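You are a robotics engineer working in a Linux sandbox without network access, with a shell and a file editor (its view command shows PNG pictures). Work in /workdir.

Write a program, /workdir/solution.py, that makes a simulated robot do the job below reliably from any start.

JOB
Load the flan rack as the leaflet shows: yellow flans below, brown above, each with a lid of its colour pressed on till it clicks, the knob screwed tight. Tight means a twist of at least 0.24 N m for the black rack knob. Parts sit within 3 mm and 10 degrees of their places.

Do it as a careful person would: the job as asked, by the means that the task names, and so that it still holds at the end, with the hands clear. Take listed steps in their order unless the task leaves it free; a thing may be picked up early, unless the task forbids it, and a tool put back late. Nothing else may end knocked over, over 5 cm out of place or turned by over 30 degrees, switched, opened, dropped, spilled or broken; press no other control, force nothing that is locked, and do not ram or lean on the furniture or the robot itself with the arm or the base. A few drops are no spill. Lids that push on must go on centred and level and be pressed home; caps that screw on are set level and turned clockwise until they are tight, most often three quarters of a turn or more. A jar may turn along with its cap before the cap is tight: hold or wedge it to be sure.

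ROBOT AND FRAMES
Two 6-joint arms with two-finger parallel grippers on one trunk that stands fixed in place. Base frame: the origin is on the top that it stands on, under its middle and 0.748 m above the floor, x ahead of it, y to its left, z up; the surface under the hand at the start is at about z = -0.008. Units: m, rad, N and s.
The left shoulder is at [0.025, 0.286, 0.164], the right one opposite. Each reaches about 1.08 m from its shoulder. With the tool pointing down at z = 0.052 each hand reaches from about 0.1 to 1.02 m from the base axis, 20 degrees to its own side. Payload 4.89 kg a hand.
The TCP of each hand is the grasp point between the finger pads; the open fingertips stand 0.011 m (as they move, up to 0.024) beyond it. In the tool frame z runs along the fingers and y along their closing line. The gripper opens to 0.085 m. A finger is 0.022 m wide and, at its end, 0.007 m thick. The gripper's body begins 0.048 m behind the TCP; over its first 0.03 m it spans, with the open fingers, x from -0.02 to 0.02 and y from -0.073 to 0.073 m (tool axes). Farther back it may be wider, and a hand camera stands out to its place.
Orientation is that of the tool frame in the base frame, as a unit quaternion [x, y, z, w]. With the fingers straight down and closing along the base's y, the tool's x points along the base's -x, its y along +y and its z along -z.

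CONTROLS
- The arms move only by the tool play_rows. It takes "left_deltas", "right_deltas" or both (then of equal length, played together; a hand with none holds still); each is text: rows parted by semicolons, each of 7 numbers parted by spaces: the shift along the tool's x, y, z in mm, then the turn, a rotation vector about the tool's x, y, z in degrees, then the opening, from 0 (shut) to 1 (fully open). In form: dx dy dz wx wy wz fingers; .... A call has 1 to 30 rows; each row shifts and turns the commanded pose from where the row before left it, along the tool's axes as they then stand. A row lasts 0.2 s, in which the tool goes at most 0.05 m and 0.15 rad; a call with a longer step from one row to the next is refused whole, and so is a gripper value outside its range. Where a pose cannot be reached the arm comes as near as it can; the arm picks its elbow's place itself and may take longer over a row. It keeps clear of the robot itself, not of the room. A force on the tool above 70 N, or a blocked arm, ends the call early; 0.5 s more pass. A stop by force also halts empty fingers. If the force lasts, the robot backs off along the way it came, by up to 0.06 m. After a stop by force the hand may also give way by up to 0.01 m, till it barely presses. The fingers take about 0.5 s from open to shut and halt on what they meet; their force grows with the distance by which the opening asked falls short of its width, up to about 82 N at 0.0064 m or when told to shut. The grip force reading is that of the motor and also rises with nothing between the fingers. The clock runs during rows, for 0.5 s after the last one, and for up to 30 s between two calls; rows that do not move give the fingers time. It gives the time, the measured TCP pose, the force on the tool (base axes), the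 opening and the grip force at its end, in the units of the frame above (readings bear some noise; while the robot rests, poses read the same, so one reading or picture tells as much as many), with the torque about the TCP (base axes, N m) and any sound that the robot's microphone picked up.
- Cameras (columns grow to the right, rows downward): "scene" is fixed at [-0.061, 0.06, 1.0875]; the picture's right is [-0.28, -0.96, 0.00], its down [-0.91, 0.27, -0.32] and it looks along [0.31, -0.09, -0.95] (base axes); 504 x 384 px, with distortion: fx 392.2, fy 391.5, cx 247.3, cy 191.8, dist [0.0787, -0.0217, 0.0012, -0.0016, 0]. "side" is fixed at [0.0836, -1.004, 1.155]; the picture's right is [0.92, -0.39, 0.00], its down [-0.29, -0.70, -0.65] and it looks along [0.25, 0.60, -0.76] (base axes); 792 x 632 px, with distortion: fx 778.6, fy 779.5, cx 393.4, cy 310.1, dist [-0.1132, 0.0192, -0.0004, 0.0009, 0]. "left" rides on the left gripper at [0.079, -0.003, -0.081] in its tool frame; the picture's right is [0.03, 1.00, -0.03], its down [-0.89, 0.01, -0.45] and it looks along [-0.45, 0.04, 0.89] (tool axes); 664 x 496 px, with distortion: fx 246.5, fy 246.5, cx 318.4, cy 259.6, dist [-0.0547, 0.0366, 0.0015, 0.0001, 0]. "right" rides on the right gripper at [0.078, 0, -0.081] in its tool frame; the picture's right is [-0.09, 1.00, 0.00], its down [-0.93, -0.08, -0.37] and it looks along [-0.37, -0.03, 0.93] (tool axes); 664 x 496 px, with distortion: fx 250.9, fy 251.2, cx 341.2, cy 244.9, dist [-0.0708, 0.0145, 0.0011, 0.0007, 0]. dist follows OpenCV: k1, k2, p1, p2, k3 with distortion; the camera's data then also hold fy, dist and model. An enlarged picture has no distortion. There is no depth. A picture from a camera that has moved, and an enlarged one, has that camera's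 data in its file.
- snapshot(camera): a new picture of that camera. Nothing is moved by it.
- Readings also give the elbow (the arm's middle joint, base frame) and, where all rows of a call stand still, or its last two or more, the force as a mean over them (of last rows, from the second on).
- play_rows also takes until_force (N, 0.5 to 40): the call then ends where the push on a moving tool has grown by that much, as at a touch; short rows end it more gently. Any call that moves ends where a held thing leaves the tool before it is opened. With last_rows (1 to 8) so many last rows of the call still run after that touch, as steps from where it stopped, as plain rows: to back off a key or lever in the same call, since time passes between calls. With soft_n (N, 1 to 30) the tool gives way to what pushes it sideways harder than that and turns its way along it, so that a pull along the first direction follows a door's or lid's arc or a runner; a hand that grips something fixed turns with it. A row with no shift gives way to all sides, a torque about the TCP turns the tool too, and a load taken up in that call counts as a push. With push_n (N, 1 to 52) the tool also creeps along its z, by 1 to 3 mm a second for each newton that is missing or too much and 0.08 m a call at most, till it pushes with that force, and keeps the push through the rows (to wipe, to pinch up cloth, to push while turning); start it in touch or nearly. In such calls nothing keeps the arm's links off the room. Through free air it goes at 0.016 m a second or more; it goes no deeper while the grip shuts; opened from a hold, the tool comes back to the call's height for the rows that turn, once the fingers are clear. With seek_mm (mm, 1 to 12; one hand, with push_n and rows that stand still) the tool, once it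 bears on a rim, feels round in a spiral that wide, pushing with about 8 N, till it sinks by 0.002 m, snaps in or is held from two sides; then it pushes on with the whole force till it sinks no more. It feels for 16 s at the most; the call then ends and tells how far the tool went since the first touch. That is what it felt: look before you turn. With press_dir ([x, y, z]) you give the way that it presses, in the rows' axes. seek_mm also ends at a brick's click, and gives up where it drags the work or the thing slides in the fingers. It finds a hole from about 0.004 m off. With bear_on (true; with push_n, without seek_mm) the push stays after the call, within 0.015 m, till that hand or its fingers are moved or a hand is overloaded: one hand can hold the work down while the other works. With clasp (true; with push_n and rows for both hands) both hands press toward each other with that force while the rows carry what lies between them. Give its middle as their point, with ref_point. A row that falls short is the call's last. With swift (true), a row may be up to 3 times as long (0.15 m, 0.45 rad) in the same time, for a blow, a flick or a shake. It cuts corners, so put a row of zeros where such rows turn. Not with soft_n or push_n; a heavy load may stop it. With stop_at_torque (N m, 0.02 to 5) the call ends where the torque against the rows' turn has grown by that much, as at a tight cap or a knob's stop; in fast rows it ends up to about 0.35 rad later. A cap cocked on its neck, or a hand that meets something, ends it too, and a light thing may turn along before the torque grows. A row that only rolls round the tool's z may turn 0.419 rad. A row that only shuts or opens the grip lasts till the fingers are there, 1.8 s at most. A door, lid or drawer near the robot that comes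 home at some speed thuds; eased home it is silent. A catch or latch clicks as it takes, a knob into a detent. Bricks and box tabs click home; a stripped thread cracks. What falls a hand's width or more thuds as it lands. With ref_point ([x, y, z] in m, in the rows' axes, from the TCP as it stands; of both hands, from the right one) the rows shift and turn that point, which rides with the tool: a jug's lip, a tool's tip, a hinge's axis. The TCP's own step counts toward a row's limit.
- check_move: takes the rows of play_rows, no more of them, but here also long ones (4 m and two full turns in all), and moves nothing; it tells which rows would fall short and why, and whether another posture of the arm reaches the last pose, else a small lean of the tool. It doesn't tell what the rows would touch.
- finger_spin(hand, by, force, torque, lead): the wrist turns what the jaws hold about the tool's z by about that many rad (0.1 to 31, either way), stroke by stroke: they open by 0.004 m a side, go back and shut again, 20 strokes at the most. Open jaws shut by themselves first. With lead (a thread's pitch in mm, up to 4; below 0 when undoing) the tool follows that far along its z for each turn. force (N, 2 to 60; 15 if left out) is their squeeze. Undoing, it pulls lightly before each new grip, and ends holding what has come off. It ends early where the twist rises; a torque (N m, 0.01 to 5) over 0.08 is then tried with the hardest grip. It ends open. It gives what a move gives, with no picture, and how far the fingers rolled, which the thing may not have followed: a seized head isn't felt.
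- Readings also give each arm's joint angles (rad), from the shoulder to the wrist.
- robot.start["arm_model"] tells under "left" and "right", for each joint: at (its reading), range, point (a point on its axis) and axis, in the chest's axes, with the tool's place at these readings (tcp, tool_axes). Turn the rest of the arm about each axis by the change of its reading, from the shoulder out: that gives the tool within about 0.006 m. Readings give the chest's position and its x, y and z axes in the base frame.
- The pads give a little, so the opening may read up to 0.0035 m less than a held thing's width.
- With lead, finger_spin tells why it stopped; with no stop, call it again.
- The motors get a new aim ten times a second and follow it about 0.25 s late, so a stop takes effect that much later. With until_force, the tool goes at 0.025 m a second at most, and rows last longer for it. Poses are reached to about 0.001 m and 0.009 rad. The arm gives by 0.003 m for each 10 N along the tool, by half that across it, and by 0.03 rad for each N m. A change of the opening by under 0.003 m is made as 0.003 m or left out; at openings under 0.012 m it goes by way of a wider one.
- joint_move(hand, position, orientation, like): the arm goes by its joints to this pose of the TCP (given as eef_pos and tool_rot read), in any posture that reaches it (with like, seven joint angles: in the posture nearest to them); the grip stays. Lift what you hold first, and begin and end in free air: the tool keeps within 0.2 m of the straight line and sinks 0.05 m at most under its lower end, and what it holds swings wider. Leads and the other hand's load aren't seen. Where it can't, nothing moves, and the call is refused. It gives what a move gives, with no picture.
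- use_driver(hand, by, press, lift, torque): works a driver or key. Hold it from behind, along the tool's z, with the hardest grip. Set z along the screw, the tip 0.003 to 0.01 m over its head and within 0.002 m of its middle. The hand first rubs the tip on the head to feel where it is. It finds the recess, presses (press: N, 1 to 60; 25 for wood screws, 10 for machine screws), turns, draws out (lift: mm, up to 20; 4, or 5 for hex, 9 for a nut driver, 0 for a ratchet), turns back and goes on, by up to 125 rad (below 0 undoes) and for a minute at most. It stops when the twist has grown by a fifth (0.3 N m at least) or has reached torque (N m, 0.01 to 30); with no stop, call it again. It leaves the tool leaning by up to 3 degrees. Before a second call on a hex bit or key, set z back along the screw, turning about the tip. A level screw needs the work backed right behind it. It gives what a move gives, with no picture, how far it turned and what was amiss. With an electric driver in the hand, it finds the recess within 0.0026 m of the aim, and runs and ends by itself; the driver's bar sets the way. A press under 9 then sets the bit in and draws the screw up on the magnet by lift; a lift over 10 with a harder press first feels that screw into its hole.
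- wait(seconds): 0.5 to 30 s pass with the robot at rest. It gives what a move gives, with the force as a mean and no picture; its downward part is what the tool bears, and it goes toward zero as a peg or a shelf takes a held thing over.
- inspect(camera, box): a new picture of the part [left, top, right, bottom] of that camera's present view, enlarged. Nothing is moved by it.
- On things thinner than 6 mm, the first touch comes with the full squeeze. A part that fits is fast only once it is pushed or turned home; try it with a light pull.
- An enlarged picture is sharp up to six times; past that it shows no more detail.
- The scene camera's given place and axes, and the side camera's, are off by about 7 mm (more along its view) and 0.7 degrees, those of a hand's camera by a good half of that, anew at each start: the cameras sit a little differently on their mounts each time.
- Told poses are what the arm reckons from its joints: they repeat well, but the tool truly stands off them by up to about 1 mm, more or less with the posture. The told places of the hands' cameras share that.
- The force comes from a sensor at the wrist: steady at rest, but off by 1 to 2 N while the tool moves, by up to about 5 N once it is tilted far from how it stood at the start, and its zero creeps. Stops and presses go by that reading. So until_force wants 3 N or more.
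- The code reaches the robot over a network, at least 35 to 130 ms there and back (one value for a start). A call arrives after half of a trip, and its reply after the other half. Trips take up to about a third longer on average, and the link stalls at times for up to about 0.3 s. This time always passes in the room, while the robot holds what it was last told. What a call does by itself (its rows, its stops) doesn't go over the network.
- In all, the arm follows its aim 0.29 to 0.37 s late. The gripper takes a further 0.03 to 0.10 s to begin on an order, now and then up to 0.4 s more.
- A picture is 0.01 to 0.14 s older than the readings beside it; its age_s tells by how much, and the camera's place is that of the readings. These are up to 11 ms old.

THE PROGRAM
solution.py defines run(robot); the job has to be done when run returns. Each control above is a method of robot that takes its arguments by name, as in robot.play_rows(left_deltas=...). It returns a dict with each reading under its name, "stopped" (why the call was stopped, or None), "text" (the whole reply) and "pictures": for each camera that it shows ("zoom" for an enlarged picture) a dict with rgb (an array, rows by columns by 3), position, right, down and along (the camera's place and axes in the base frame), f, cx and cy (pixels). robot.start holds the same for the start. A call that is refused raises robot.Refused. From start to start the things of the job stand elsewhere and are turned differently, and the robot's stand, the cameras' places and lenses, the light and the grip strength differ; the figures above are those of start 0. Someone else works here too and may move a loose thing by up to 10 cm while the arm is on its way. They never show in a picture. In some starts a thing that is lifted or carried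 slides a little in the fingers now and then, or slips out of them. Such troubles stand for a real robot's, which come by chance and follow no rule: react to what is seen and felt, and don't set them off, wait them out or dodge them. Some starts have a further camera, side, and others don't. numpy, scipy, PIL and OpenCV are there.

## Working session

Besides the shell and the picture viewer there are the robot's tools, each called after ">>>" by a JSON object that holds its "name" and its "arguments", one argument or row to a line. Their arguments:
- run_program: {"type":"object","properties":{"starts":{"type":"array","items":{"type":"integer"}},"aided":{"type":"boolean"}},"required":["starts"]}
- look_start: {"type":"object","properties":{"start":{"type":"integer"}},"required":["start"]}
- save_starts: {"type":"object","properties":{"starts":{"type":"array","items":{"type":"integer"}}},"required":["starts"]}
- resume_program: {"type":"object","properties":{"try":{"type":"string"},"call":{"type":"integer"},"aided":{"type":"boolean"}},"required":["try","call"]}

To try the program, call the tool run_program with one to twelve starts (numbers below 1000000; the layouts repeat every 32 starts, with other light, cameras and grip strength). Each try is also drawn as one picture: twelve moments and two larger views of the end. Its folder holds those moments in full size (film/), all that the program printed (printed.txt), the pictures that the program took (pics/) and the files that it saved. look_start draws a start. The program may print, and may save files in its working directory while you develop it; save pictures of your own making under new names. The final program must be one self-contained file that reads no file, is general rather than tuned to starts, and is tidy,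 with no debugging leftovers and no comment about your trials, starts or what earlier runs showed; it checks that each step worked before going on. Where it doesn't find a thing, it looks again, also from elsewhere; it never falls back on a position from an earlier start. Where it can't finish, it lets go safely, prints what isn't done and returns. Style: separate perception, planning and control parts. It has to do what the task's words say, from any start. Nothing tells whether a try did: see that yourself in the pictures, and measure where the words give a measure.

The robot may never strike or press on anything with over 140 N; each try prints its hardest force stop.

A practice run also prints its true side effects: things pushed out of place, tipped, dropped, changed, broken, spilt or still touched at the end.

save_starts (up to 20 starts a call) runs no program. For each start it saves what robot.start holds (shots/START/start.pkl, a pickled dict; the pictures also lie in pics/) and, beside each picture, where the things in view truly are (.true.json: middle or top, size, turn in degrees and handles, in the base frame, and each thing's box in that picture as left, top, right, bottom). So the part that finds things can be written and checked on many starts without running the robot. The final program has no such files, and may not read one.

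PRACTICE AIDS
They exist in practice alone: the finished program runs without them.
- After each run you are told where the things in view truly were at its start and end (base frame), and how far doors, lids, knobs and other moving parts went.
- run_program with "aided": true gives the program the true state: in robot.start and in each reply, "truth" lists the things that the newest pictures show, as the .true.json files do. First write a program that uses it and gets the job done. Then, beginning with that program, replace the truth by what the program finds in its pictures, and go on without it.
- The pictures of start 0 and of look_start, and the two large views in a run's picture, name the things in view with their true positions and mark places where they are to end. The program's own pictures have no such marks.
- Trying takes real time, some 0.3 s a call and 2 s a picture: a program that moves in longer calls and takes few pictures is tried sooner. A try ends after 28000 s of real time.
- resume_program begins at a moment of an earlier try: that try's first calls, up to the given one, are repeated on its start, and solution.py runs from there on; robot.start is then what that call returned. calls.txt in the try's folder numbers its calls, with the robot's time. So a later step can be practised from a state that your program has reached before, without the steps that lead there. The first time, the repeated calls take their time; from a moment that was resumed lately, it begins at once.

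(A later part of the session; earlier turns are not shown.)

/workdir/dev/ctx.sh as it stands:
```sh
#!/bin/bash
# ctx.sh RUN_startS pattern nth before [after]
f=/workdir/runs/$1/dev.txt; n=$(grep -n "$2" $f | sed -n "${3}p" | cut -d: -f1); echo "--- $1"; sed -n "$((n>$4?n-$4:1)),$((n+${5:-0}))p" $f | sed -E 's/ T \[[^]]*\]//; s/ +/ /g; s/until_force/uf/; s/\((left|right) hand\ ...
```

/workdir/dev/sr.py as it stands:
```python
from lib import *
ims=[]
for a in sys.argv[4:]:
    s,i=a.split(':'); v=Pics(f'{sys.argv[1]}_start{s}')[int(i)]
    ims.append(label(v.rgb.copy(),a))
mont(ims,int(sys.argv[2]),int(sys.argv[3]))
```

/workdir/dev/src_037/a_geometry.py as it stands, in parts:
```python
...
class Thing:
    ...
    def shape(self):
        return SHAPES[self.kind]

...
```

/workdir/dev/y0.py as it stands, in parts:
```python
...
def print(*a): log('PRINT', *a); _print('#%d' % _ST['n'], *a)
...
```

>>> {"name": "run_program", "arguments": {
  "starts": [1,3,5,8,10,12,14,18]
}}

```text
start 1: the program ran to its end; ended at 1653 s after 784 calls; force stops 0; side effects: none; picture: runs/038_start1/film.png
truly, at the start (base frame, m): rack foot middle [0.313, -0.019, 0.065], turned -79.0 degrees; three-cup tier middle [0.491, 0.304, 0.018], turned -79.0 degrees; three-cup tier middle [0.576, -0.296, 0.018], turned -82.0 degrees; egg flan middle [0.349, 0.234, 0.017], turned -72.0 degrees; egg flan middle [0.255, 0.217, 0.017], turned -163.0 degrees; egg flan middle [0.294, 0.134, 0.017], turned 118.0 degrees; coffee flan middle [0.234, 0.296, 0.017], turned -33.0 degrees; coffee flan middle [0.325, 0.328, 0.017], turned 47.0 degrees; coffee flan middle [0.382, 0.155, 0.017], turned 105.0 degrees; spoked lid guard middle [0.468, 0.059, -0.001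], turned -67.0 degrees; yellow flan lid middle [0.414, -0.25, 0.002], turned -158.0 degrees; yellow flan lid middle [0.43, -0.33, 0.002], turned 99.0 degrees; yellow flan lid middle [0.341, -0.352, 0.002], turned -47.0 degrees; brown flan lid middle [0.287, -0.204, 0.002], turned -78.0 degrees; brown flan lid middle [0.312, -0.279, 0.002], turned 46.0 degrees; brown flan lid middle [0.364, -0.185, 0.002], turned 55.0 degrees
truly, at the end (base frame, m): rack foot middle [0.313, -0.019, 0.065], turned -79.0 degrees; three-cup tier middle [0.324, -0.017, 0.03], turned -80.0 degrees; three-cup tier middle [0.323, -0.016, 0.084], turned -79.0 degrees; egg flan middle [0.298, -0.06, 0.027], turned -83.0 degrees; egg flan middle [0.357, -0.011, 0.027], turned -44.0 degrees; egg flan middle [0.285, 0.015, 0.027], turned 7.0 degrees; coffee flan middle [0.356, -0.01, 0.081], turned -32.0 degrees; coffee flan middle [0.298, -0.06, 0.081], turned 108.0 degrees; coffee flan middle [0.283, 0.016, 0.081], turned 97.0 degrees; spoked lid guard middle [0.313, -0.018, 0.12], turned -80.0 degrees; yellow flan lid middle [0.298, -0.06, 0.046], turned 72.0 degrees; yellow flan lid middle [0.285, 0.015, 0.046], turned 168.0 degrees; yellow flan lid middle [0.357, -0.011, 0.046], turned -47.0 degrees; brown flan lid middle [0.298, -0.06, 0.1], turned 2.0 degrees; brown flan lid middle [0.283, 0.016, 0.1], turned 47.0 degrees; brown flan lid middle [0.356, -0.01, 0.1], turned 55.0 degrees
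#62 Setback: the tier slipped out of the fingers
#114 Setback: the tier is not where it was
#225 Setback: DROP yellow flan
#488 Setback: DROP brown lid
#640 Setback: DROP guard
#784 The rack is loaded and the knob is tight.

start 3: the program ran to its end; ended at 1404 s after 641 calls; force stops 0; side effects: none; picture: runs/038_start3/film.png
truly, at the start (base frame, m): rack foot middle [0.285, -0.063, 0.073], turned -78.0 degrees; three-cup tier middle [0.558, 0.229, 0.026], turned -65.0 degrees; three-cup tier middle [0.53, -0.454, 0.026], turned 112.0 degrees; egg flan middle [0.241, 0.058, 0.025], turned -101.0 degrees; egg flan middle [0.252, 0.151, 0.025], turned -14.0 degrees; egg flan middle [0.351, 0.241, 0.025], turned -80.0 degrees; coffee flan middle [0.255, 0.228, 0.025], turned 162.0 degrees; coffee flan middle [0.32, 0.153, 0.025], turned 176.0 degrees; coffee flan middle [0.353, 0.064, 0.025], turned -48.0 degrees; spoked lid guard middle [0.448, -0.016, 0.008], turned -102.0 degrees; yellow flan lid middle [0.328, -0.435, 0.011], turned 75.0 degrees; yellow flan lid middle [0.287, -0.342, 0.011], turned -152.0 degrees; yellow flan lid middle [0.319, -0.238, 0.011], turned 109.0 degrees; brown flan lid middle [0.393, -0.368, 0.011], turned 99.0 degrees; brown flan lid middle [0.194, -0.414, 0.005], turned -107.0 degrees; brown flan lid middle [0.219, -0.291, 0.011], turned -170.0 degrees
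truly, at the end (base frame, m): rack foot middle [0.286, -0.061, 0.073], turned -79.0 degrees; three-cup tier middle [0.296, -0.058, 0.037], turned -79.0 degrees; three-cup tier middle [0.282, -0.071, 0.091], turned 161.0 degrees; egg flan middle [0.328, -0.052, 0.035], turned -113.0 degrees; egg flan middle [0.272, -0.102, 0.035], turned -144.0 degrees; egg flan middle [0.257, -0.027, 0.035], turned -171.0 degrees; coffee flan middle [0.257, -0.027, 0.088], turned 142.0 degrees; coffee flan middle [0.272, -0.102, 0.088], turned 115.0 degrees; coffee flan middle [0.328, -0.052, 0.088], turned -54.0 degrees; spoked lid guard middle [0.285, -0.061, 0.126], turned -79.0 degrees; yellow flan lid middle [0.272, -0.102, 0.053], turned -97.0 degrees; yellow flan lid middle [0.328, -0.052, 0.053], turned -154.0 degrees; yellow flan lid middle [0.257, -0.027, 0.053], turned -143.0 degrees; brown flan lid middle [0.272, -0.102, 0.107], turned -144.0 degrees; brown flan lid middle [0.328, -0.052, 0.107], turned -106.0 degrees; brown flan lid middle [0.257, -0.027, 0.107], turned 167.0 degrees
#141 Setback: DROP yellow lid
#388 Setback: DROP brown lid
#475 Setback: DROP brown lid
#641 The rack is loaded and the knob is tight.

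start 5: the program ran to its end; ended at 1593 s after 737 calls; force stops 0; side effects: none; picture: runs/038_start5/film.png
truly, at the start (base frame, m): rack foot middle [0.233, -0.017, 0.074], turned -172.0 degrees; three-cup tier middle [0.487, 0.332, 0.027], turned 31.0 degrees; three-cup tier middle [0.588, -0.326, 0.027], turned -107.0 degrees; egg flan middle [0.32, 0.292, 0.026], turned -100.0 degrees; egg flan middle [0.329, 0.19, 0.026], turned -85.0 degrees; egg flan middle [0.315, 0.108, 0.026], turned -5.0 degrees; coffee flan middle [0.218, 0.314, 0.026], turned 152.0 degrees; coffee flan middle [0.251, 0.235, 0.026], turned 10.0 degrees; coffee flan middle [0.2, 0.156, 0.026], turned -168.0 degrees; spoked lid guard middle [0.429, 0.095, 0.008], turned -82.0 degrees; yellow flan lid middle [0.207, -0.247, 0.005], turned -52.0 degrees; yellow flan lid middle [0.301, -0.275, 0.011], turned 175.0 degrees; yellow flan lid middle [0.375, -0.256, 0.011], turned 171.0 degrees; brown flan lid middle [0.34, -0.364, 0.011], turned -93.0 degrees; brown flan lid middle [0.289, -0.17, 0.011], turned -93.0 degrees; brown flan lid middle [0.355, -0.147, 0.011], turned -7.0 degrees
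truly, at the end (base frame, m): rack foot middle [0.233, -0.017, 0.074], turned -172.0 degrees; three-cup tier middle [0.242, -0.01, 0.038], turned -52.0 degrees; three-cup tier middle [0.242, -0.01, 0.092], turned -49.0 degrees; egg flan middle [0.269, 0.01, 0.036], turned -40.0 degrees; egg flan middle [0.193, 0.0, 0.036], turned 95.0 degrees; egg flan middle [0.24, -0.061, 0.036], turned -66.0 degrees; coffee flan middle [0.181, 0.435, 0.023], turned 39.0 degrees; coffee flan middle [0.241, -0.061, 0.09], turned 32.0 degrees; coffee flan middle [0.267, 0.014, 0.094], turned 176.0 degrees; spoked lid guard middle [0.429, 0.095, 0.008], turned -82.0 degrees; yellow flan lid middle [0.269, 0.01, 0.055], turned -52.0 degrees; yellow flan lid middle [0.193, 0.0, 0.055], turned 36.0 degrees; yellow flan lid middle [0.24, -0.061, 0.055], turned 111.0 degrees; brown flan lid middle [0.34, -0.364, 0.011], turned -93.0 degrees; brown flan lid middle [0.289, -0.17, 0.011], turned -93.0 degrees; brown flan lid middle [0.355, -0.147, 0.011], turned -7.0 degrees
#64 Setback: DROP tier
#284 Setback: DROP brown flan
#362 Setback: DROP brown flan
#412 Setback: no brown flan is in sight and in reach
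#463 Setback: no brown flan is in sight and in reach
#514 Setback: no brown flan is in sight and in reach
#576 Setback: the brown flan is not where it was
#624 Setback: no brown flan is in sight and in reach
#686 Setback: the brown flan is not where it was
#734 Setback: no brown flan is in sight and in reach
#737 Not done: brown flan not on the rack; brown lid not on the rack; guard not on the rack; knob not on the rack

start 8: the program ran to its end; ended at 1508 s after 676 calls; force stops 0; side effects: none; picture: runs/038_start8/film.png
truly, at the start (base frame, m): rack foot middle [0.289, -0.058, 0.072], turned -92.0 degrees; three-cup tier middle [0.477, 0.343, 0.026], turned -166.0 degrees; three-cup tier middle [0.582, -0.321, 0.026], turned 141.0 degrees; egg flan middle [0.203, 0.195, 0.025], turned 167.0 degrees; egg flan middle [0.322, 0.119, 0.025], turned 170.0 degrees; egg flan middle [0.198, 0.276, 0.025], turned 0.0 degrees; coffee flan middle [0.273, 0.311, 0.025], turned 16.0 degrees; coffee flan middle [0.308, 0.227, 0.025], turned 136.0 degrees; coffee flan middle [0.211, 0.107, 0.025], turned -145.0 degrees; spoked lid guard middle [0.432, 0.054, 0.008], turned -87.0 degrees; yellow flan lid middle [0.267, -0.406, 0.005], turned -49.0 degrees; yellow flan lid middle [0.407, -0.27, 0.011], turned 85.0 degrees; yellow flan lid middle [0.329, -0.281, 0.011], turned 144.0 degrees; brown flan lid middle [0.444, -0.349, 0.011], turned -169.0 degrees; brown flan lid middle [0.27, -0.249, 0.011], turned -68.0 degrees; brown flan lid middle [0.369, -0.192, 0.011], turned 70.0 degrees
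truly, at the end (base frame, m): rack foot middle [0.288, -0.058, 0.072], turned -93.0 degrees; three-cup tier middle [0.283, -0.068, 0.089], turned 146.0 degrees; three-cup tier middle [0.283, -0.067, 0.037], turned 147.0 degrees; egg flan middle [0.266, -0.094, 0.035], turned 57.0 degrees; egg flan middle [0.27, -0.02, 0.035], turned -91.0 degrees; egg flan middle [0.332, -0.06, 0.035], turned -1.0 degrees; coffee flan middle [0.332, -0.061, 0.087], turned 14.0 degrees; coffee flan middle [0.27, -0.02, 0.087], turned 36.0 degrees; coffee flan middle [0.265, -0.095, 0.087], turned -92.0 degrees; spoked lid guard middle [0.288, -0.058, 0.124], turned -94.0 degrees; yellow flan lid middle [0.266, -0.094, 0.053], turned -50.0 degrees; yellow flan lid middle [0.27, -0.02, 0.053], turned -176.0 degrees; yellow flan lid middle [0.332, -0.06, 0.053], turned 144.0 degrees; brown flan lid middle [0.27, -0.02, 0.105], turned -111.0 degrees; brown flan lid middle [0.332, -0.061, 0.105], turned -70.0 degrees; brown flan lid middle [0.265, -0.095, 0.105], turned 69.0 degrees
#141 Setback: DROP yellow lid
#200 Setback: the jaws did not close on the yellow lid alone
#362 Setback: DROP brown flan
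#517 Setback: DROP brown lid
#676 The rack is loaded and the knob is tight.

start 10: the program ran to its end; ended at 1710 s after 815 calls; force stops 0; side effects: none; picture: runs/038_start10/film.png
truly, at the start (base frame, m): rack foot middle [0.285, 0.033, 0.071], turned -94.0 degrees; three-cup tier middle [0.531, 0.269, 0.025], turned -86.0 degrees; three-cup tier middle [0.485, -0.31, 0.025], turned -139.0 degrees; egg flan middle [0.287, 0.281, 0.025], turned 134.0 degrees; egg flan middle [0.241, 0.186, 0.025], turned -97.0 degrees; egg flan middle [0.304, 0.337, 0.025], turned -91.0 degrees; coffee flan middle [0.364, 0.175, 0.025], turned -95.0 degrees; coffee flan middle [0.377, 0.235, 0.025], turned 1.0 degrees; coffee flan middle [0.375, 0.312, 0.025], turned 133.0 degrees; spoked lid guard middle [0.443, 0.049, 0.007], turned -97.0 degrees; yellow flan lid middle [0.178, -0.295, 0.01], turned -63.0 degrees; yellow flan lid middle [0.207, -0.211, 0.01], turned 144.0 degrees; yellow flan lid middle [0.201, -0.128, 0.01], turned -117.0 degrees; brown flan lid middle [0.276, -0.263, 0.01], turned -89.0 degrees; brown flan lid middle [0.242, -0.346, 0.01], turned -101.0 degrees; brown flan lid middle [0.307, -0.131, 0.014], turned -112.0 degrees
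truly, at the end (base frame, m): rack foot middle [0.284, 0.033, 0.071], turned -94.0 degrees; three-cup tier middle [0.296, 0.033, 0.036], turned -93.0 degrees; three-cup tier middle [0.295, 0.033, 0.089], turned -94.0 degrees; egg flan middle [0.262, -0.003, 0.034], turned 135.0 degrees; egg flan middle [0.328, 0.031, 0.034], turned 33.0 degrees; egg flan middle [0.265, 0.072, 0.034], turned 90.0 degrees; coffee flan middle [0.265, 0.072, 0.086], turned -3.0 degrees; coffee flan middle [0.327, 0.031, 0.086], turned -59.0 degrees; coffee flan middle [0.261, -0.002, 0.086], turned 132.0 degrees; spoked lid guard middle [0.284, 0.033, 0.123], turned -93.0 degrees; yellow flan lid middle [0.328, 0.031, 0.052], turned -63.0 degrees; yellow flan lid middle [0.265, 0.072, 0.052], turned -136.0 degrees; yellow flan lid middle [0.262, -0.003, 0.052], turned 162.0 degrees; brown flan lid middle [0.265, 0.072, 0.105], turned -86.0 degrees; brown flan lid middle [0.327, 0.031, 0.105], turned -105.0 degrees; brown flan lid middle [0.261, -0.002, 0.105], turned -32.0 degrees
#111 Setback: the yellow flan slipped out of the fingers
#275 Setback: the brown flan slipped out of the fingers
#335 Setback: DROP brown flan
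#466 Setback: the jaws did not close on the brown lid alone
#550 Setback: DROP brown lid
#680 Setback: DROP knob
#815 The rack is loaded and the knob is tight.

start 12: the program ran to its end; ended at 1499 s after 804 calls; force stops 0; side effects: none; picture: runs/038_start12/film.png
truly, at the start (base frame, m): rack foot middle [0.283, 0.006, 0.07], turned -97.0 degrees; three-cup tier middle [0.598, 0.3, 0.024], turned 161.0 degrees; three-cup tier middle [0.529, -0.397, 0.024], turned -165.0 degrees; egg flan middle [0.421, 0.344, 0.023], turned 69.0 degrees; egg flan middle [0.298, 0.256, 0.023], turned -98.0 degrees; egg flan middle [0.371, 0.163, 0.023], turned -98.0 degrees; coffee flan middle [0.32, 0.356, 0.023], turned 175.0 degrees; coffee flan middle [0.396, 0.236, 0.023], turned 0.0 degrees; coffee flan middle [0.287, 0.174, 0.023], turned -98.0 degrees; spoked lid guard middle [0.44, 0.023, 0.006], turned 178.0 degrees; yellow flan lid middle [0.209, -0.338, 0.013], turned -47.0 degrees; yellow flan lid middle [0.314, -0.232, 0.009], turned -98.0 degrees; yellow flan lid middle [0.242, -0.138, 0.009], turned -98.0 degrees; brown flan lid middle [0.303, -0.314, 0.009], turned -98.0 degrees; brown flan lid middle [0.223, -0.203, 0.009], turned -136.0 degrees; brown flan lid middle [0.325, -0.149, 0.009], turned -98.0 degrees
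truly, at the end (base frame, m): rack foot middle [0.283, 0.006, 0.07], turned -97.0 degrees; three-cup tier middle [0.278, -0.003, 0.035], turned 143.0 degrees; three-cup tier middle [0.276, -0.003, 0.088], turned 142.0 degrees; egg flan middle [0.268, 0.046, 0.033], turned -162.0 degrees; egg flan middle [0.328, 0.001, 0.033], turned -9.0 degrees; egg flan middle [0.259, -0.029, 0.033], turned -109.0 degrees; coffee flan middle [0.256, -0.029, 0.085], turned 162.0 degrees; coffee flan middle [0.326, -0.001, 0.085], turned 3.0 degrees; coffee flan middle [0.267, 0.045, 0.085], turned -162.0 degrees; spoked lid guard middle [0.501, 0.322, 0.006], turned 42.0 degrees; yellow flan lid middle [0.328, 0.001, 0.051], turned -48.0 degrees; yellow flan lid middle [0.268, 0.046, 0.051], turned -8.0 degrees; yellow flan lid middle [0.259, -0.029, 0.051], turned -98.0 degrees; brown flan lid middle [0.326, -0.001, 0.104], turned -99.0 degrees; brown flan lid middle [0.267, 0.045, 0.104], turned 164.0 degrees; brown flan lid middle [0.256, -0.029, 0.104], turned -99.0 degrees
#225 Setback: DROP brown flan
#306 Setback: DROP brown flan
#486 Setback: DROP guard
#537 Setback: the guard is not where it was
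#590 Setback: the guard is not where it was
#643 Setback: the guard is not where it was
#696 Setback: the guard is not where it was
#749 Setback: the guard is not where it was
#802 Setback: the guard is not where it was
#804 Not done: guard not on the rack; knob not on the rack

start 14: the program ran to its end; ended at 1941 s after 975 calls; force stops 0; side effects: none; picture: runs/038_start14/film.png
truly, at the start (base frame, m): rack foot middle [0.258, -0.026, 0.068], turned -97.0 degrees; three-cup tier middle [0.455, 0.282, 0.02], turned 130.0 degrees; three-cup tier middle [0.508, -0.339, 0.02], turned -173.0 degrees; egg flan middle [0.311, 0.263, 0.02], turned 29.0 degrees; egg flan middle [0.242, 0.143, 0.02], turned 110.0 degrees; egg flan middle [0.226, 0.28, 0.02], turned 71.0 degrees; coffee flan middle [0.235, 0.211, 0.02], turned 67.0 degrees; coffee flan middle [0.339, 0.198, 0.02], turned -102.0 degrees; coffee flan middle [0.329, 0.135, 0.02], turned 134.0 degrees; spoked lid guard middle [0.423, 0.055, 0.002], turned -85.0 degrees; yellow flan lid middle [0.276, -0.395, 0.009], turned -77.0 degrees; yellow flan lid middle [0.325, -0.15, 0.011], turned -19.0 degrees; yellow flan lid middle [0.206, -0.207, 0.005], turned -3.0 degrees; brown flan lid middle [0.355, -0.397, 0.011], turned -61.0 degrees; brown flan lid middle [0.246, -0.289, 0.005], turned -76.0 degrees; brown flan lid middle [0.339, -0.26, 0.005], turned 171.0 degrees
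truly, at the end (base frame, m): rack foot middle [0.258, -0.025, 0.068], turned -98.0 degrees; three-cup tier middle [0.251, -0.034, 0.032], turned 141.0 degrees; three-cup tier middle [0.252, -0.034, 0.086], turned 141.0 degrees; egg flan middle [0.231, -0.059, 0.03], turned -62.0 degrees; egg flan middle [0.243, 0.016, 0.03], turned -51.0 degrees; egg flan middle [0.302, -0.032, 0.03], turned 90.0 degrees; coffee flan middle [0.303, -0.032, 0.083], turned 46.0 degrees; coffee flan middle [0.243, 0.016, 0.083], turned -64.0 degrees; coffee flan middle [0.231, -0.06, 0.083], turned 133.0 degrees; spoked lid guard middle [0.258, -0.026, 0.121], turned -99.0 degrees; yellow flan lid middle [0.243, 0.016, 0.048], turned 12.0 degrees; yellow flan lid middle [0.302, -0.032, 0.048], turned -10.0 degrees; yellow flan lid middle [0.231, -0.059, 0.048], turned -29.0 degrees; brown flan lid middle [0.243, 0.016, 0.102], turned -1.0 degrees; brown flan lid middle [0.303, -0.032, 0.102], turned -78.0 degrees; brown flan lid middle [0.231, -0.06, 0.102], turned -160.0 degrees
#182 Setback: DROP yellow lid
#386 Setback: the tier is not where it was
#466 Setback: DROP brown flan
#661 Setback: DROP knob
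#708 Setback: no knob is in sight and in reach
#766 Setback: the knob is not where it was
#814 Setback: no knob is in sight and in reach
#864 Setback: no knob is in sight and in reach
#914 Setback: no knob is in sight and in reach
#972 Setback: the knob is not where it was
#975 Not done: knob not on the rack

start 18: the program ran to its end; ended at 1243 s after 622 calls; force stops 0; side effects: none; picture: runs/038_start18/film.png
truly, at the start (base frame, m): rack foot middle [0.269, 0.035, 0.066], turned -105.0 degrees; three-cup tier middle [0.576, 0.275, 0.021], turned -113.0 degrees; three-cup tier middle [0.413, -0.313, 0.021], turned 77.0 degrees; egg flan middle [0.283, 0.313, 0.021], turned -102.0 degrees; egg flan middle [0.271, 0.187, 0.021], turned -153.0 degrees; egg flan middle [0.355, 0.165, 0.021], turned 22.0 degrees; coffee flan middle [0.33, 0.377, 0.021], turned -138.0 degrees; coffee flan middle [0.346, 0.272, 0.021], turned 35.0 degrees; coffee flan middle [0.406, 0.349, 0.021], turned 122.0 degrees; spoked lid guard middle [0.445, 0.063, 0.003], turned -111.0 degrees; yellow flan lid middle [0.163, -0.301, 0.01], turned 139.0 degrees; yellow flan lid middle [0.279, -0.279, 0.006], turned 133.0 degrees; yellow flan lid middle [0.19, -0.191, 0.006], turned -17.0 degrees; brown flan lid middle [0.288, -0.197, 0.006], turned 150.0 degrees; brown flan lid middle [0.295, -0.111, 0.006], turned 8.0 degrees; brown flan lid middle [0.197, -0.109, 0.006], turned 32.0 degrees
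truly, at the end (base frame, m): rack foot middle [0.27, 0.035, 0.066], turned -105.0 degrees; three-cup tier middle [0.417, 0.058, 0.016], turned -10.0 degrees; three-cup tier middle [0.268, 0.045, 0.032], turned 13.0 degrees; egg flan middle [0.309, 0.078, 0.026], turned 24.0 degrees; egg flan middle [0.239, 0.006, 0.03], turned -135.0 degrees; egg flan middle [0.311, 0.022, 0.03], turned 102.0 degrees; coffee flan middle [0.33, 0.377, 0.021], turned -138.0 degrees; coffee flan middle [0.346, 0.272, 0.021], turned 35.0 degrees; coffee flan middle [0.406, 0.35, 0.021], turned 122.0 degrees; spoked lid guard middle [0.448, 0.063, 0.003], turned -111.0 degrees; yellow flan lid middle [0.163, -0.301, 0.01], turned 139.0 degrees; yellow flan lid middle [0.279, -0.279, 0.006], turned 133.0 degrees; yellow flan lid middle [0.19, -0.191, 0.006], turned -17.0 degrees; brown flan lid middle [0.288, -0.197, 0.006], turned 150.0 degrees; brown flan lid middle [0.295, -0.111, 0.006], turned 8.0 degrees; brown flan lid middle [0.197, -0.109, 0.006], turned 32.0 degrees
#63 Setback: DROP tier
#144 Setback: DROP yellow flan
#199 Setback: the yellow flan is not where it was
#283 Setback: no yellow flan is in sight and in reach
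#345 Setback: the fingers met something on the way to the yellow flan
#392 Setback: no yellow flan is in sight and in reach
#459 Setback: the fingers have no room round the yellow flan
#506 Setback: no yellow flan is in sight and in reach
#573 Setback: the fingers have no room round the yellow flan
#620 Setback: no yellow flan is in sight and in reach
#622 Not done: yellow flan not on the rack; yellow lid not on the rack; tier not on the rack; brown flan not on the rack; brown lid not on the rack; guard not on the rack; knob not on the rack
```

```bash
cd /workdir/dev; export OMP_NUM_THREADS=1 OPENBLAS_NUM_THREADS=1; grep -h "^DROP" ../runs/038_*/dev.txt | cut -c1-100; ./ctx.sh 038_start12 "guard is not where" 1 10 0 | cut -c1-170;  ./ctx.sh 038_start14 "knob is not where" 1 10 0 | cut -c1-170; ./ctx.sh 038_start5 "flan is not where" 1 14 0 | cut -c1-170; grep -n "OVERTURNED" ../runs/038_*/dev.txt | cut -c1-140
```

```text
DROP yellow flan row 19 of 23 (285.3 15.6 111.7 y120.0 l0.0)
DROP brown lid row 11 of 15 (299.1 -60.2 172.9 y70.0 l0.0)
DROP guard row 10 of 15 (336.3 -10.1 197.2 y43.4 l0.0)
DROP brown flan row 12 of 17 (280.3 17.1 159.2 y0.0 l0.0)
DROP brown lid row 11 of 17 (289.4 -42.9 149.2 y-0.0 l0.0)
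DROP knob row 4 of 14 (359.8 -46.8 94.3 y-0.1 l0.0)
DROP brown flan row 9 of 15 (353.3 47.2 122.3 y0.0 l0.0)
DROP brown flan row 8 of 17 (287.9 99.9 158.2 y7.5 l0.1)
DROP guard row 10 of 15 (304.1 11.2 200.3 y79.1 l0.0)
DROP yellow lid row 8 of 15 (224.8 -125.9 89.6 y-56.0 l0.1)
DROP brown flan row 3 of 15 (255.4 166.3 39.9 y0.1 l0.0)
DROP knob row 8 of 14 (297.4 -32.9 177.4 y-0.0 l0.0)
DROP tier row 17 of 22 (293.3 81.1 188.4 y105.5 l0.0)
DROP yellow flan row 10 of 18 (339.1 132.0 76.6 y-0.0 l0.0)
DROP yellow lid row 3 of 18 (311.2 -309.0 36.2 y0.0 l0.1)
DROP brown lid row 3 of 14 (242.1 -252.2 70.3 y6.7 l0.1)
DROP brown lid row 9 of 17 (340.1 -183.5 126.2 y46.7 l0.0)
DROP tier row 19 of 21 (261.5 12.2 205.0 y-82.6 l0.0)
DROP brown flan row 9 of 25 (244.1 255.7 180.2 y0.0 l0.1)
DROP brown flan row 18 of 22 (238.3 -62.4 180.3 y10.0 l0.0)
DROP yellow lid row 6 of 21 (332.9 -326.6 62.2 y-0.1 l0.0)
DROP brown flan row 7 of 12 (260.7 -0.9 127.3 y-0.0 l0.0)
DROP brown lid row 12 of 22 (377.4 -117.9 140.1 y31.3 l0.0)
--- 038_start12
 guard (501.8 321.6 6.4 y41.9 l8.0) 0.63
 knob (423.2 -70.7 -2.7 y0.0 l0.0) 0.85
 locate guard (281.4 5.2 114.5 y17.9 l0.0) moved [-1.12 0.68 0. ] dyaw -3.4 score 0.15 sc 0.980
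 grasp guard left (497.9 319.8 36.0 y-108.4 t8.0) op 42 cl 18.7 cost 2.0
== PICK guard left (501.8 321.6 6.4 y41.9 l8.0) cpu 206
 grasp guard left (497.9 319.8 36.0 y-108.4 t8.0) op 42 cl 18.7 cost 2.0
#535 t1018 left=15 (489.2 316.1 99.6 y-108.5 t7.7) F [-0.5 -0.8 -1. ] w41.5 g0 
#536 pic 144 left f234
#537 pic 145 left f759
 locate guard (500.6 321.6 -2.7 y42.0 l0.0) moved [-1.19 0.02 -9.16] dyaw 0.1 score 0.25 sc 0.983
PRINT Setback: the guard is not where it was
--- 038_start14
== PICK knob right (364.1 -517.6 9.4 y-17.2 l63.8) cpu 351
#760 t1482 left=30 (376.4 367.9 279.3 y-7.0 t0.7) F [0.2 0.5 0. ] w85.1 g0 
#761 t1484 left=5 (370.2 380.1 280.1 y-0.2 t0.3) F [-0.4 0. 0.2] w85.1 g0 
 grasp knob right (390.2 -526.0 34.5 y162.6 t-9.8) op 49 cl 20.0 cost 2.7
#763 t1491 right=30 (399.6 -529.8 98.1 y162.4 t-10.0) F [ 0. -0.2 -0.1] w49.2 g0 
#764 t1492 right=2 (399.6 -529.7 98.1 y162.5 t-10.0) F [0.1 0.1 0.1] w49.2 g0 
#765 pic 216 right f230
#766 pic 217 right f1310
 overturned knob c(376.6 -518.4 13.0) az-18 l67 b-2.6 s0.32 moved [ 0.37 3.13 -2.61]
 overturned knob c(383.1 -519.2 11.0) az161 l116 b-10.4 s0.35 moved [ 6.54 -0.84 -2.01]
PRINT Setback: the knob is not where it was
--- 038_start5
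 grasp brown flan right (407.7 -477.2 28.6 y100.1 t56.5) op 64 cl 8.6 cost 7.2
== PICK brown flan right (410.6 -487.5 46.6 y-97.5 l175.8) cpu 333
#567 t1214 left=30 (375.1 367.7 278.8 y-7.2 t0.8) F [ 0.4 -0.6 -1.7] w85.3 g0 
#568 t1216 left=5 (369.9 379.9 279.9 y-0.0 t0.1) F [ 0.3 -0.2 -1.5] w85.3 g0 
 grasp brown flan right (407.7 -477.2 28.6 y100.1 t56.5) op 64 cl 8.6 cost 7.2
#570 t1222 right=25 (400.2 -423.7 64.4 y100.0 t56.5) F [-0.6 2. 1.5] w64.5 g0 
#571 pic 158 right f211
#572 pic 159 right f957
 overturned brown flan c(412.2 -488.4 29.4) az-124 l175 b6.5 s0.44 moved [ 2.57 -2.05 3.47]
 grasp brown flan right (416.1 -481.5 30.1 y60.2 t65.1) op 64 cl 6.6 cost 6.6
#574 t1226 right=12 (445.7 -431.0 57.1 y60.2 t65.2) F [-1.1 0.8 2.1] w64.5 g0 
#575 pic 160 right f211
#576 pic 161 right f955
 overturned brown flan c(412.2 -492.2 26.4) az-119 l169 b1.1 s0.37 moved [-0.03 -3.8 -3.02]
PRINT Setback: the brown flan is not where it was
../runs/038_start10/dev.txt:507:  OVERTURNED brown flan c(433.5 178.2 20.2) az-97 l83 b-2.7 s0.71
../runs/038_start10/dev.txt:978:  OVERTURNED knob c(416.8 -141.9 14.6) az-134 l92 b-2.4 s0.66
../runs/038_start12/dev.txt:479:  OVERTURNED brown flan c(272.6 161.7 25.6) az84 l84 b2.5 s0.67
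../runs/038_start14/dev.txt:999:  OVERTURNED knob c(376.2 -521.5 15.6) az-18 l64 b-0.4 s0.59
../runs/038_start14/dev.txt:1122:  OVERTURNED knob c(475.1 -547.1 12.1) az-146 l75 b-3.5 s0.63
../runs/038_start14/dev.txt:1236:  OVERTURNED knob c(375.8 -517.7 18.0) az-20 l65 b2.0 s0.60
../runs/038_start18/dev.txt:607:  OVERTURNED yellow flan c(288.1 -471.2 17.4) az-92 l93 b-7.5 s0.59
../runs/038_start18/dev.txt:739:  OVERTURNED yellow flan c(288.1 -471.1 17.6) az-91 l93 b-7.3 s0.60
../runs/038_start5/dev.txt:442:  OVERTURNED brown flan c(146.6 343.4 23.9) az90 l89 b-0.9 s0.63
../runs/038_start5/dev.txt:544:  OVERTURNED brown flan c(145.8 342.9 22.1) az91 l88 b-2.6 s0.62
../runs/038_start5/dev.txt:605:  OVERTURNED brown flan c(183.0 432.5 25.2) az100 l84 b1.6 s0.65
../runs/038_start5/dev.txt:664:  OVERTURNED brown flan c(182.8 434.2 22.0) az100 l85 b-2.1 s0.57
../runs/038_start5/dev.txt:724:  OVERTURNED brown flan c(409.6 -486.4 25.9) az131 l176 b3.4 s0.59
../runs/038_start5/dev.txt:794:  OVERTURNED brown flan c(149.3 438.7 25.9) az-6 l103 b-3.1 s0.55
../runs/038_start5/dev.txt:854:  OVERTURNED brown flan c(409.7 -486.8 25.4) az131 l176 b3.1 s0.60
../runs/038_start5/dev.txt:924:  OVERTURNED brown flan c(183.1 433.9 22.7) az101 l85 b-1.1 s0.57
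../runs/038_start8/dev.txt:550:  OVERTURNED brown flan c(170.9 163.8 27.0) az-96 l83 b4.2 s0.75
```

```bash
cd /workdir/dev; export OMP_NUM_THREADS=1 OPENBLAS_NUM_THREADS=1; python sr.py 038 3 500 12:144 12:145 14:216 14:217 5:158 5:159; cp m.png m0.png; python - <<'E'
import cv2,glob,numpy as np
ims=[cv2.imread(sorted(glob.glob(f'../runs/038_start{s}/film/*.png'))[-1]) for s in (5,14,18)]
print([i.shape for i in ims])
cv2.imwrite('m1.png',np.hstack([cv2.resize(i,(640,int(640*i.shape[0]/i.shape[1]))) for i in ims]))
E
```

```text
[(400, 640, 3), (400, 640, 3), (400, 640, 3)]
```

View /workdir/dev/m0.png

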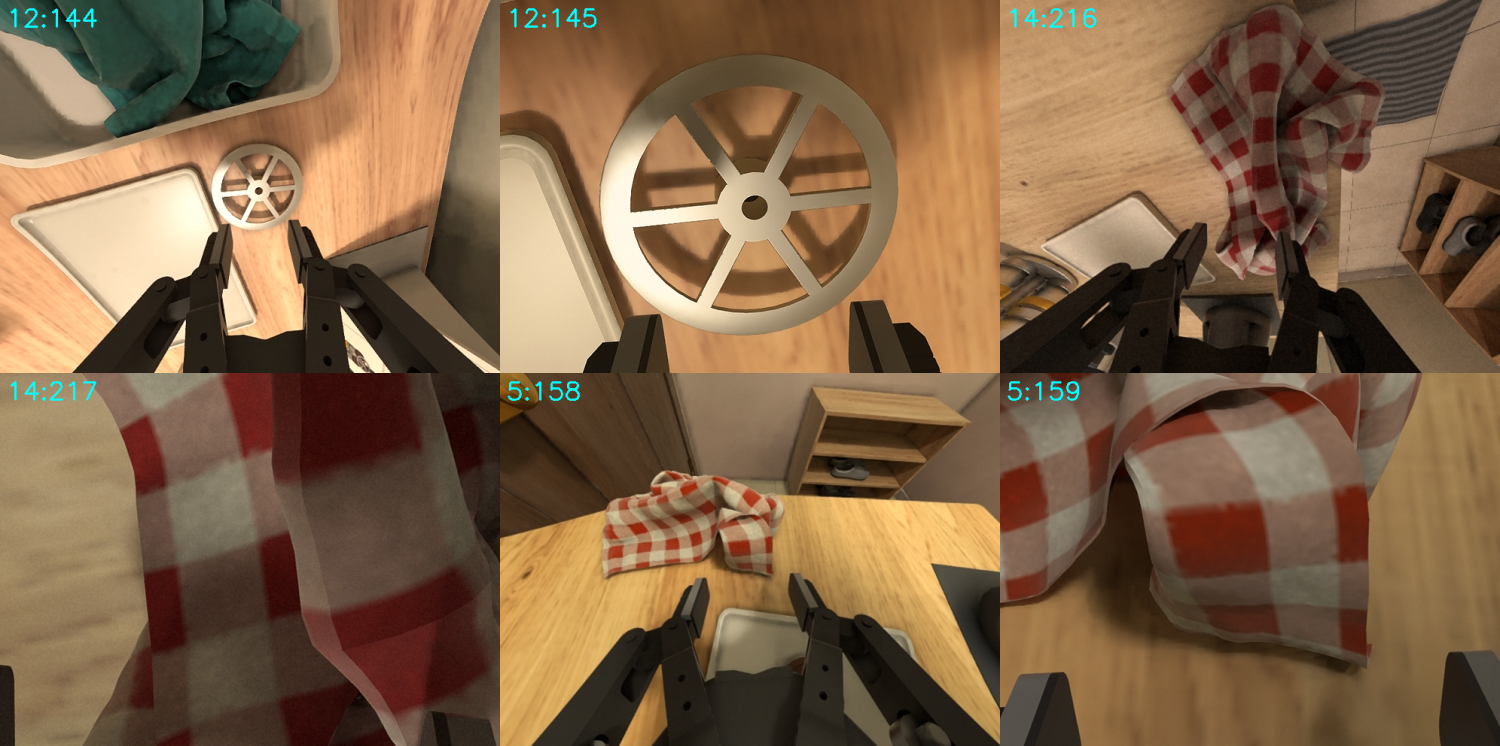

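View /workdir/dev/m1.png

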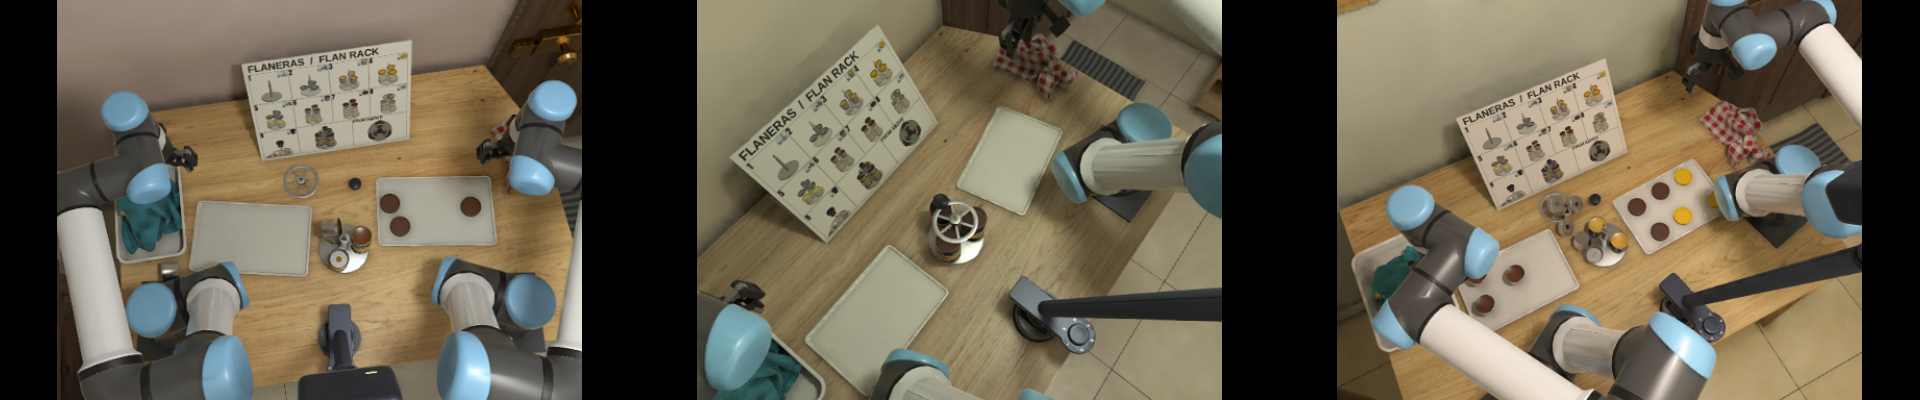

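```bash
cd /workdir/dev; cat lib.py; sed -n '/^class Thing/,$p' ../src/a_geometry.py; grep -n "ROUND_PARTS =" -B2 -A22 ../src/a_geometry.py
```

```text
import glob,pickle,json,sys,time,re
for _f in sorted(glob.glob('/workdir/src/*.py')): exec(compile(open(_f).read(),_f,'exec'))
np.set_printoptions(precision=2,suppress=True,linewidth=200)
def truth(s):
    T={}
    for f in glob.glob(f'/workdir/shots/{s%32}/pics/*.true.json'):
        for t in json.load(open(f))['things']: T[(t['name'],tuple(t['centre']))]=t
    out=[]
    sc=np.mean([t['size'][0]/.1349*.5+t['size'][2]/.1482*.5 for t in T.values() if t['name']=='rack foot'])
    for t in T.values():
        k=t['name'].split()[-1]; c='' if k not in('flan','lid') else 'yellow' if t['name'].split()[0] in('egg','yellow') else 'brown'
        out.append(Thing(k,Pose.upright([*t['centre'][:2],t['foot_top_z'][0]],t['yaw']*DEG),sc,c,t['tilt']))
    return out
def mont(ims,cols,w,out='/workdir/dev/m.png'):
    h=int(w*ims[0].shape[0]/ims[0].shape[1]); ims=[cv2.resize(i,(w,h),interpolation=cv2.INTER_AREA) for i in ims]
    while len(ims)%cols: ims.append(np.zeros_like(ims[0]))
    cv2.imwrite(out,np.vstack([np.hstack(ims[i:i+cols]) for i in range(0,len(ims),cols)])[:,:,::-1])
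def logview(e,m=Pose()): return View(e['pic'],m,Pose(e['p'],Rotation.from_quat(e['q']).as_matrix()),e['w'])
def draw(v,things,k=2,col=(255,0,0),others=None):
    im=cv2.resize(v.rgb,None,fx=k,fy=k,interpolation=cv2.INTER_CUBIC)
    for t in things:
        sh=t.shape_from(v.camera.p); P=t.pose.outward(sh.points*t.scale); F=sh.facing@t.pose.R.T
        ok=((v.camera.p-P)*F).sum(1)>=0
        ok&=v.sees(P,t,[o for o in (others or []) if o is not t])
        for u in (v.project(P)[ok]+.5)*k-.5:
            cv2.circle(im,(int(round(u[0])),int(round(u[1]))),0 if k<2 else 1,col,-1)
    return im
def survey(s,zoom=False):
    L=pickle.load(open(f'/workdir/runs/006_start{s}/log.pkl','rb')); C=pickle.load(open('/workdir/dev/cal6.pkl','rb'))
    return {side:[logview(e,Pose(*C[s,side][:2])) for e in L if e['side']==side and e['tag'].endswith('_z')==zoom] for side in('right','left')},(C[s,'right'][2]+C[s,'left'][2])/2
def unpack(t): return Thing(t[0], Pose(t[1], t[2]), *t[3:])
def ps(P): return '(%.1f %.1f %.1f y%.1f l%.1f)' % (*P.p / MM, P.yaw / DEG, P.lean / DEG)
class Pics:
    def __init__(s,run): s.L=pickle.load(open(glob.glob(f'/workdir/runs/{run}*/pics.pkl')[0] if '_' not in run else f'/workdir/runs/{run}/pics.pkl','rb'))
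    def __len__(s): return len(s.L)
    def __getitem__(s,i):
        e=s.L[i]; p,R=e['told']
        err=[x['err'] for x in s.L if x['side']==e['side']][-1]
        pic=dict(rgb=cv2.imdecode(np.frombuffer(e['png'],np.uint8),1),position=p,right=R[:,0],down=R[:,1],along=R[:,2],f=e['focal'][0],fy=e['focal'][1],cx=e['middle'][0]+.5,cy=e['middle'][1]+.5,dist=e['dist'])
        v=View(pic,Pose(*err),Pose(*e['hand']),e['w']); v.things=[unpack(t) for t in e['things']]; v.index=i; v.side=e['side']; return v
def label(im,t): cv2.putText(im,str(t),(8,im.shape[0]//14),0,im.shape[0]/450,(0,255,255),2); return im
def crop(v,ts,c,r,k=4):
    im=draw(v,ts,k,(0,255,0)); u=(v.project(c)+.5)*k; h=int(r*v.focal[0]/v.camera.inward(c)[2]*k)
    return cv2.getRectSubPix(im,(2*h,2*h),tuple(map(float,u)))
def surveys(pat='/workdir/runs/02[01]_*'):
    for f in sorted(glob.glob(pat)):
        s=int(re.search(r'start(\d+)',f)[1]); P=Pics(f.split('/')[-1]); z=float(re.search(r'STOCK table (\S+)',open(f+'/dev.txt').read())[1])*MM
        yield s,[P[i] for i in range(10)],z
    if '02[01]' in pat:
        for s in (15,17,19,21,24,29):
            V,z=survey(s); yield s,V['right']+V['left'],z
def ortho(V,z,step=2*MM,c=(0.38,0),half=(.42,.8)):
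    g=ground_grid(np.array([*c,z]),half,step); best=np.zeros(g.shape[:2]); im=np.zeros((*g.shape[:2],3),np.uint8)
    for v in V:
        w=unit(v.camera.p-g)[...,2]*v.sees(g); k=w>best; im[k]=sample(v.rgb,v.project(g))[k]; best=np.maximum(best,w)
    return g,im
def full_scene(s):
    z,fx,walls,trays=pickle.load(open('/workdir/dev/fix.pkl','rb'))[s]
    sc=Scene(); sc.table,sc.fixtures,sc.walls,sc.trays=z,fx,[Pose(*w) for w in walls],[(Pose(p,R),h) for p,R,h in trays]
    f=[t for t in truth(s) if t.kind=='foot'][0]; f.pose=Pose.upright([*f.pose.p[:2],z],f.pose.yaw+90*DEG)
    sc.rack=[f,replace(f,kind='post')]
    for kind,col,n in LEAFLET:
        for seat in sc.open_seats(kind): sc.rack.append(Thing(kind,seat.raised(-8*MM*(kind=='knob')),f.scale,col))
    return sc
def scene_at(run,k):
    txt=open(f'/workdir/runs/{run}/dev.txt').read(); P=Pics(run)
    m=list(re.finditer(r'  RACK .*\n(?:.*\n)*?  STOCK table (\S+) scale (\S+).*\n((?:      .*\n)+)',txt))[k]
    V=[P[int(i)] for i in re.findall(r' pic (\d+)',txt[:m.start()])[-10:]]
    sc=Scene(); sc.table=float(m[1])*MM; sc.find_fixtures(V)
    for r,c,kind,x,y,z,w in re.findall(r' ([R ]) (yellow |brown |unknown )?([a-z]+) \((\S+) (\S+) (\S+) y(\S+) l',m[3]):
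        (sc.rack if r=='R' else sc.loose).append(Thing(kind,Pose.upright(np.array([x,y,z],float)*MM,float(w)*DEG),float(m[2]),c.strip()))
    return sc,V
def hp(x,y,z,yaw,t): return Pose(np.array([x,y,z])*MM,hand_rotation(yaw*DEG,t*DEG))
class Thing:
    """A thing in the room; its pose is that of the middle of its underside."""
    kind: str
    pose: Pose
    scale: float = 1.0
    colour: str = ""
    score: float = 0.0
    fastened: bool = False

    @property
    def shape(self):
        return SHAPES[self.kind]

    @property
    def solids(self):
        return self.shape.solids * self.scale

    @property
    def height(self):
        return self.solids[:, 4].max()

    @property
    def radius(self):
        return (np.hypot(*self.solids[:, :2].T) + self.solids[:, 2]).max()

    @property
    def top(self):
        return self.pose.outward(UP * self.height)

    @property
    def centre(self):
        return (self.pose.p + self.top) / 2

    @property
    def overturned(self):
        return self.kind in ROUND_PARTS and self.pose.lean > 55 * DEG

    def at(self, pose):
        return replace(self, pose=pose)

    def flipped(self):
        return self.at(self.pose.turned(self.pose.R[:, 1] * np.pi, self.centre))

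    def resting(self, ground, yaw=0.0, lean=0.0):
        """The thing lying on a point of the ground, its top leaning toward yaw."""
        turned = self.at(Pose(R=turn(UP * yaw) @ turn([0, lean, 0])))
        return turned.at(turned.pose.shifted(ground - [*turned.centre[:2], turned.bottom]))

    @property
    def bottom(self):
        """The height of its lowest point."""
        _, _, radius, low, high = self.solids.T
        rise = self.pose.R[2, 2]
        return self.pose.p[2] + (np.minimum(low * rise, high * rise) - radius * np.sin(self.pose.lean)).min()

    def shape_from(self, eye):
        return outline(self.kind, self.pose.inward(eye) / self.scale / MM) if self.overturned else self.shape

    def surface(self):
        return self.pose.outward(self.shape.surface * self.scale)

    def distances(self, points):
        """From each point to the nearest of its solids."""
        local = self.pose.inward(points)[:, None]
        x, y, radius, bottom, top = self.solids.T
        across = np.hypot(local[..., 0] - x, local[..., 1] - y) - radius
        along = np.maximum(bottom - local[..., 2], local[..., 2] - top)
        return np.hypot(np.maximum(across, 0), np.maximum(along, 0)).min(1)

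    def __str__(self):
        return f"{self.colour} {self.kind}".strip()

242-# The round parts, which may get overturned: their walls (radius and height of the lower and the upper end),
243-# the further edges on their undersides and tops, and the leans in degrees at which they may come to rest.
244:ROUND_PARTS = {
245-    "flan": ([(20.7, 0.3, 24.6, FLAN_HEIGHT - 0.3)], [], [circle(23.9, FLAN_HEIGHT - 3.9, FAR_SIDE)], (85, 180)),
246-    "lid": ([(27.2, 0.2, 27.1, LID_HEIGHT - 1)], [circle(25.2, 0), circle(25.2, LID_OVERLAP, FAR_SIDE)],
247-            [circle(22.9, LID_HEIGHT)], (180,)),
248-    "knob": ([(11.0, 0.2, 11.0, 16.4), (16.6, 17, 16.6, KNOB_HEIGHT - 1)], [], [], (80, 180)),
249-}
250-
251-
252-def outline(kind, eye):
253-    """The shape of a round part as it shows from any side; the eye is given in its frame, in mm."""
254-    walls, underside, top, _ = ROUND_PARTS[kind]
255-    edges = [*underside] if eye[2] < 0 else [*top] if eye[2] > walls[-1][3] else []
256-    for r0, z0, r1, z1 in walls:
257-        edges += [circle(r0, z0, ALL_ROUND if eye[2] < z0 else NEAR_SIDE),
258-                  circle(r1, z1, ALL_ROUND if eye[2] > z1 else NEAR_SIDE)]
259-        grazing = (r0 + (r1 - r0) * (eye[2] - z0) / (z1 - z0)) / np.hypot(*eye[:2])
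260-        if abs(grazing) < 1:
261-            flanks = heading(bearing(eye) + np.arccos(grazing) * np.array([-1, 1]))
262-            edges += [line(out * r0 + UP * z0, out * r1 + UP * z1, spacing=1.5) for out in flanks]
263-    return Shape(edges)
264-
265-
266-@dataclass(eq=False)
```

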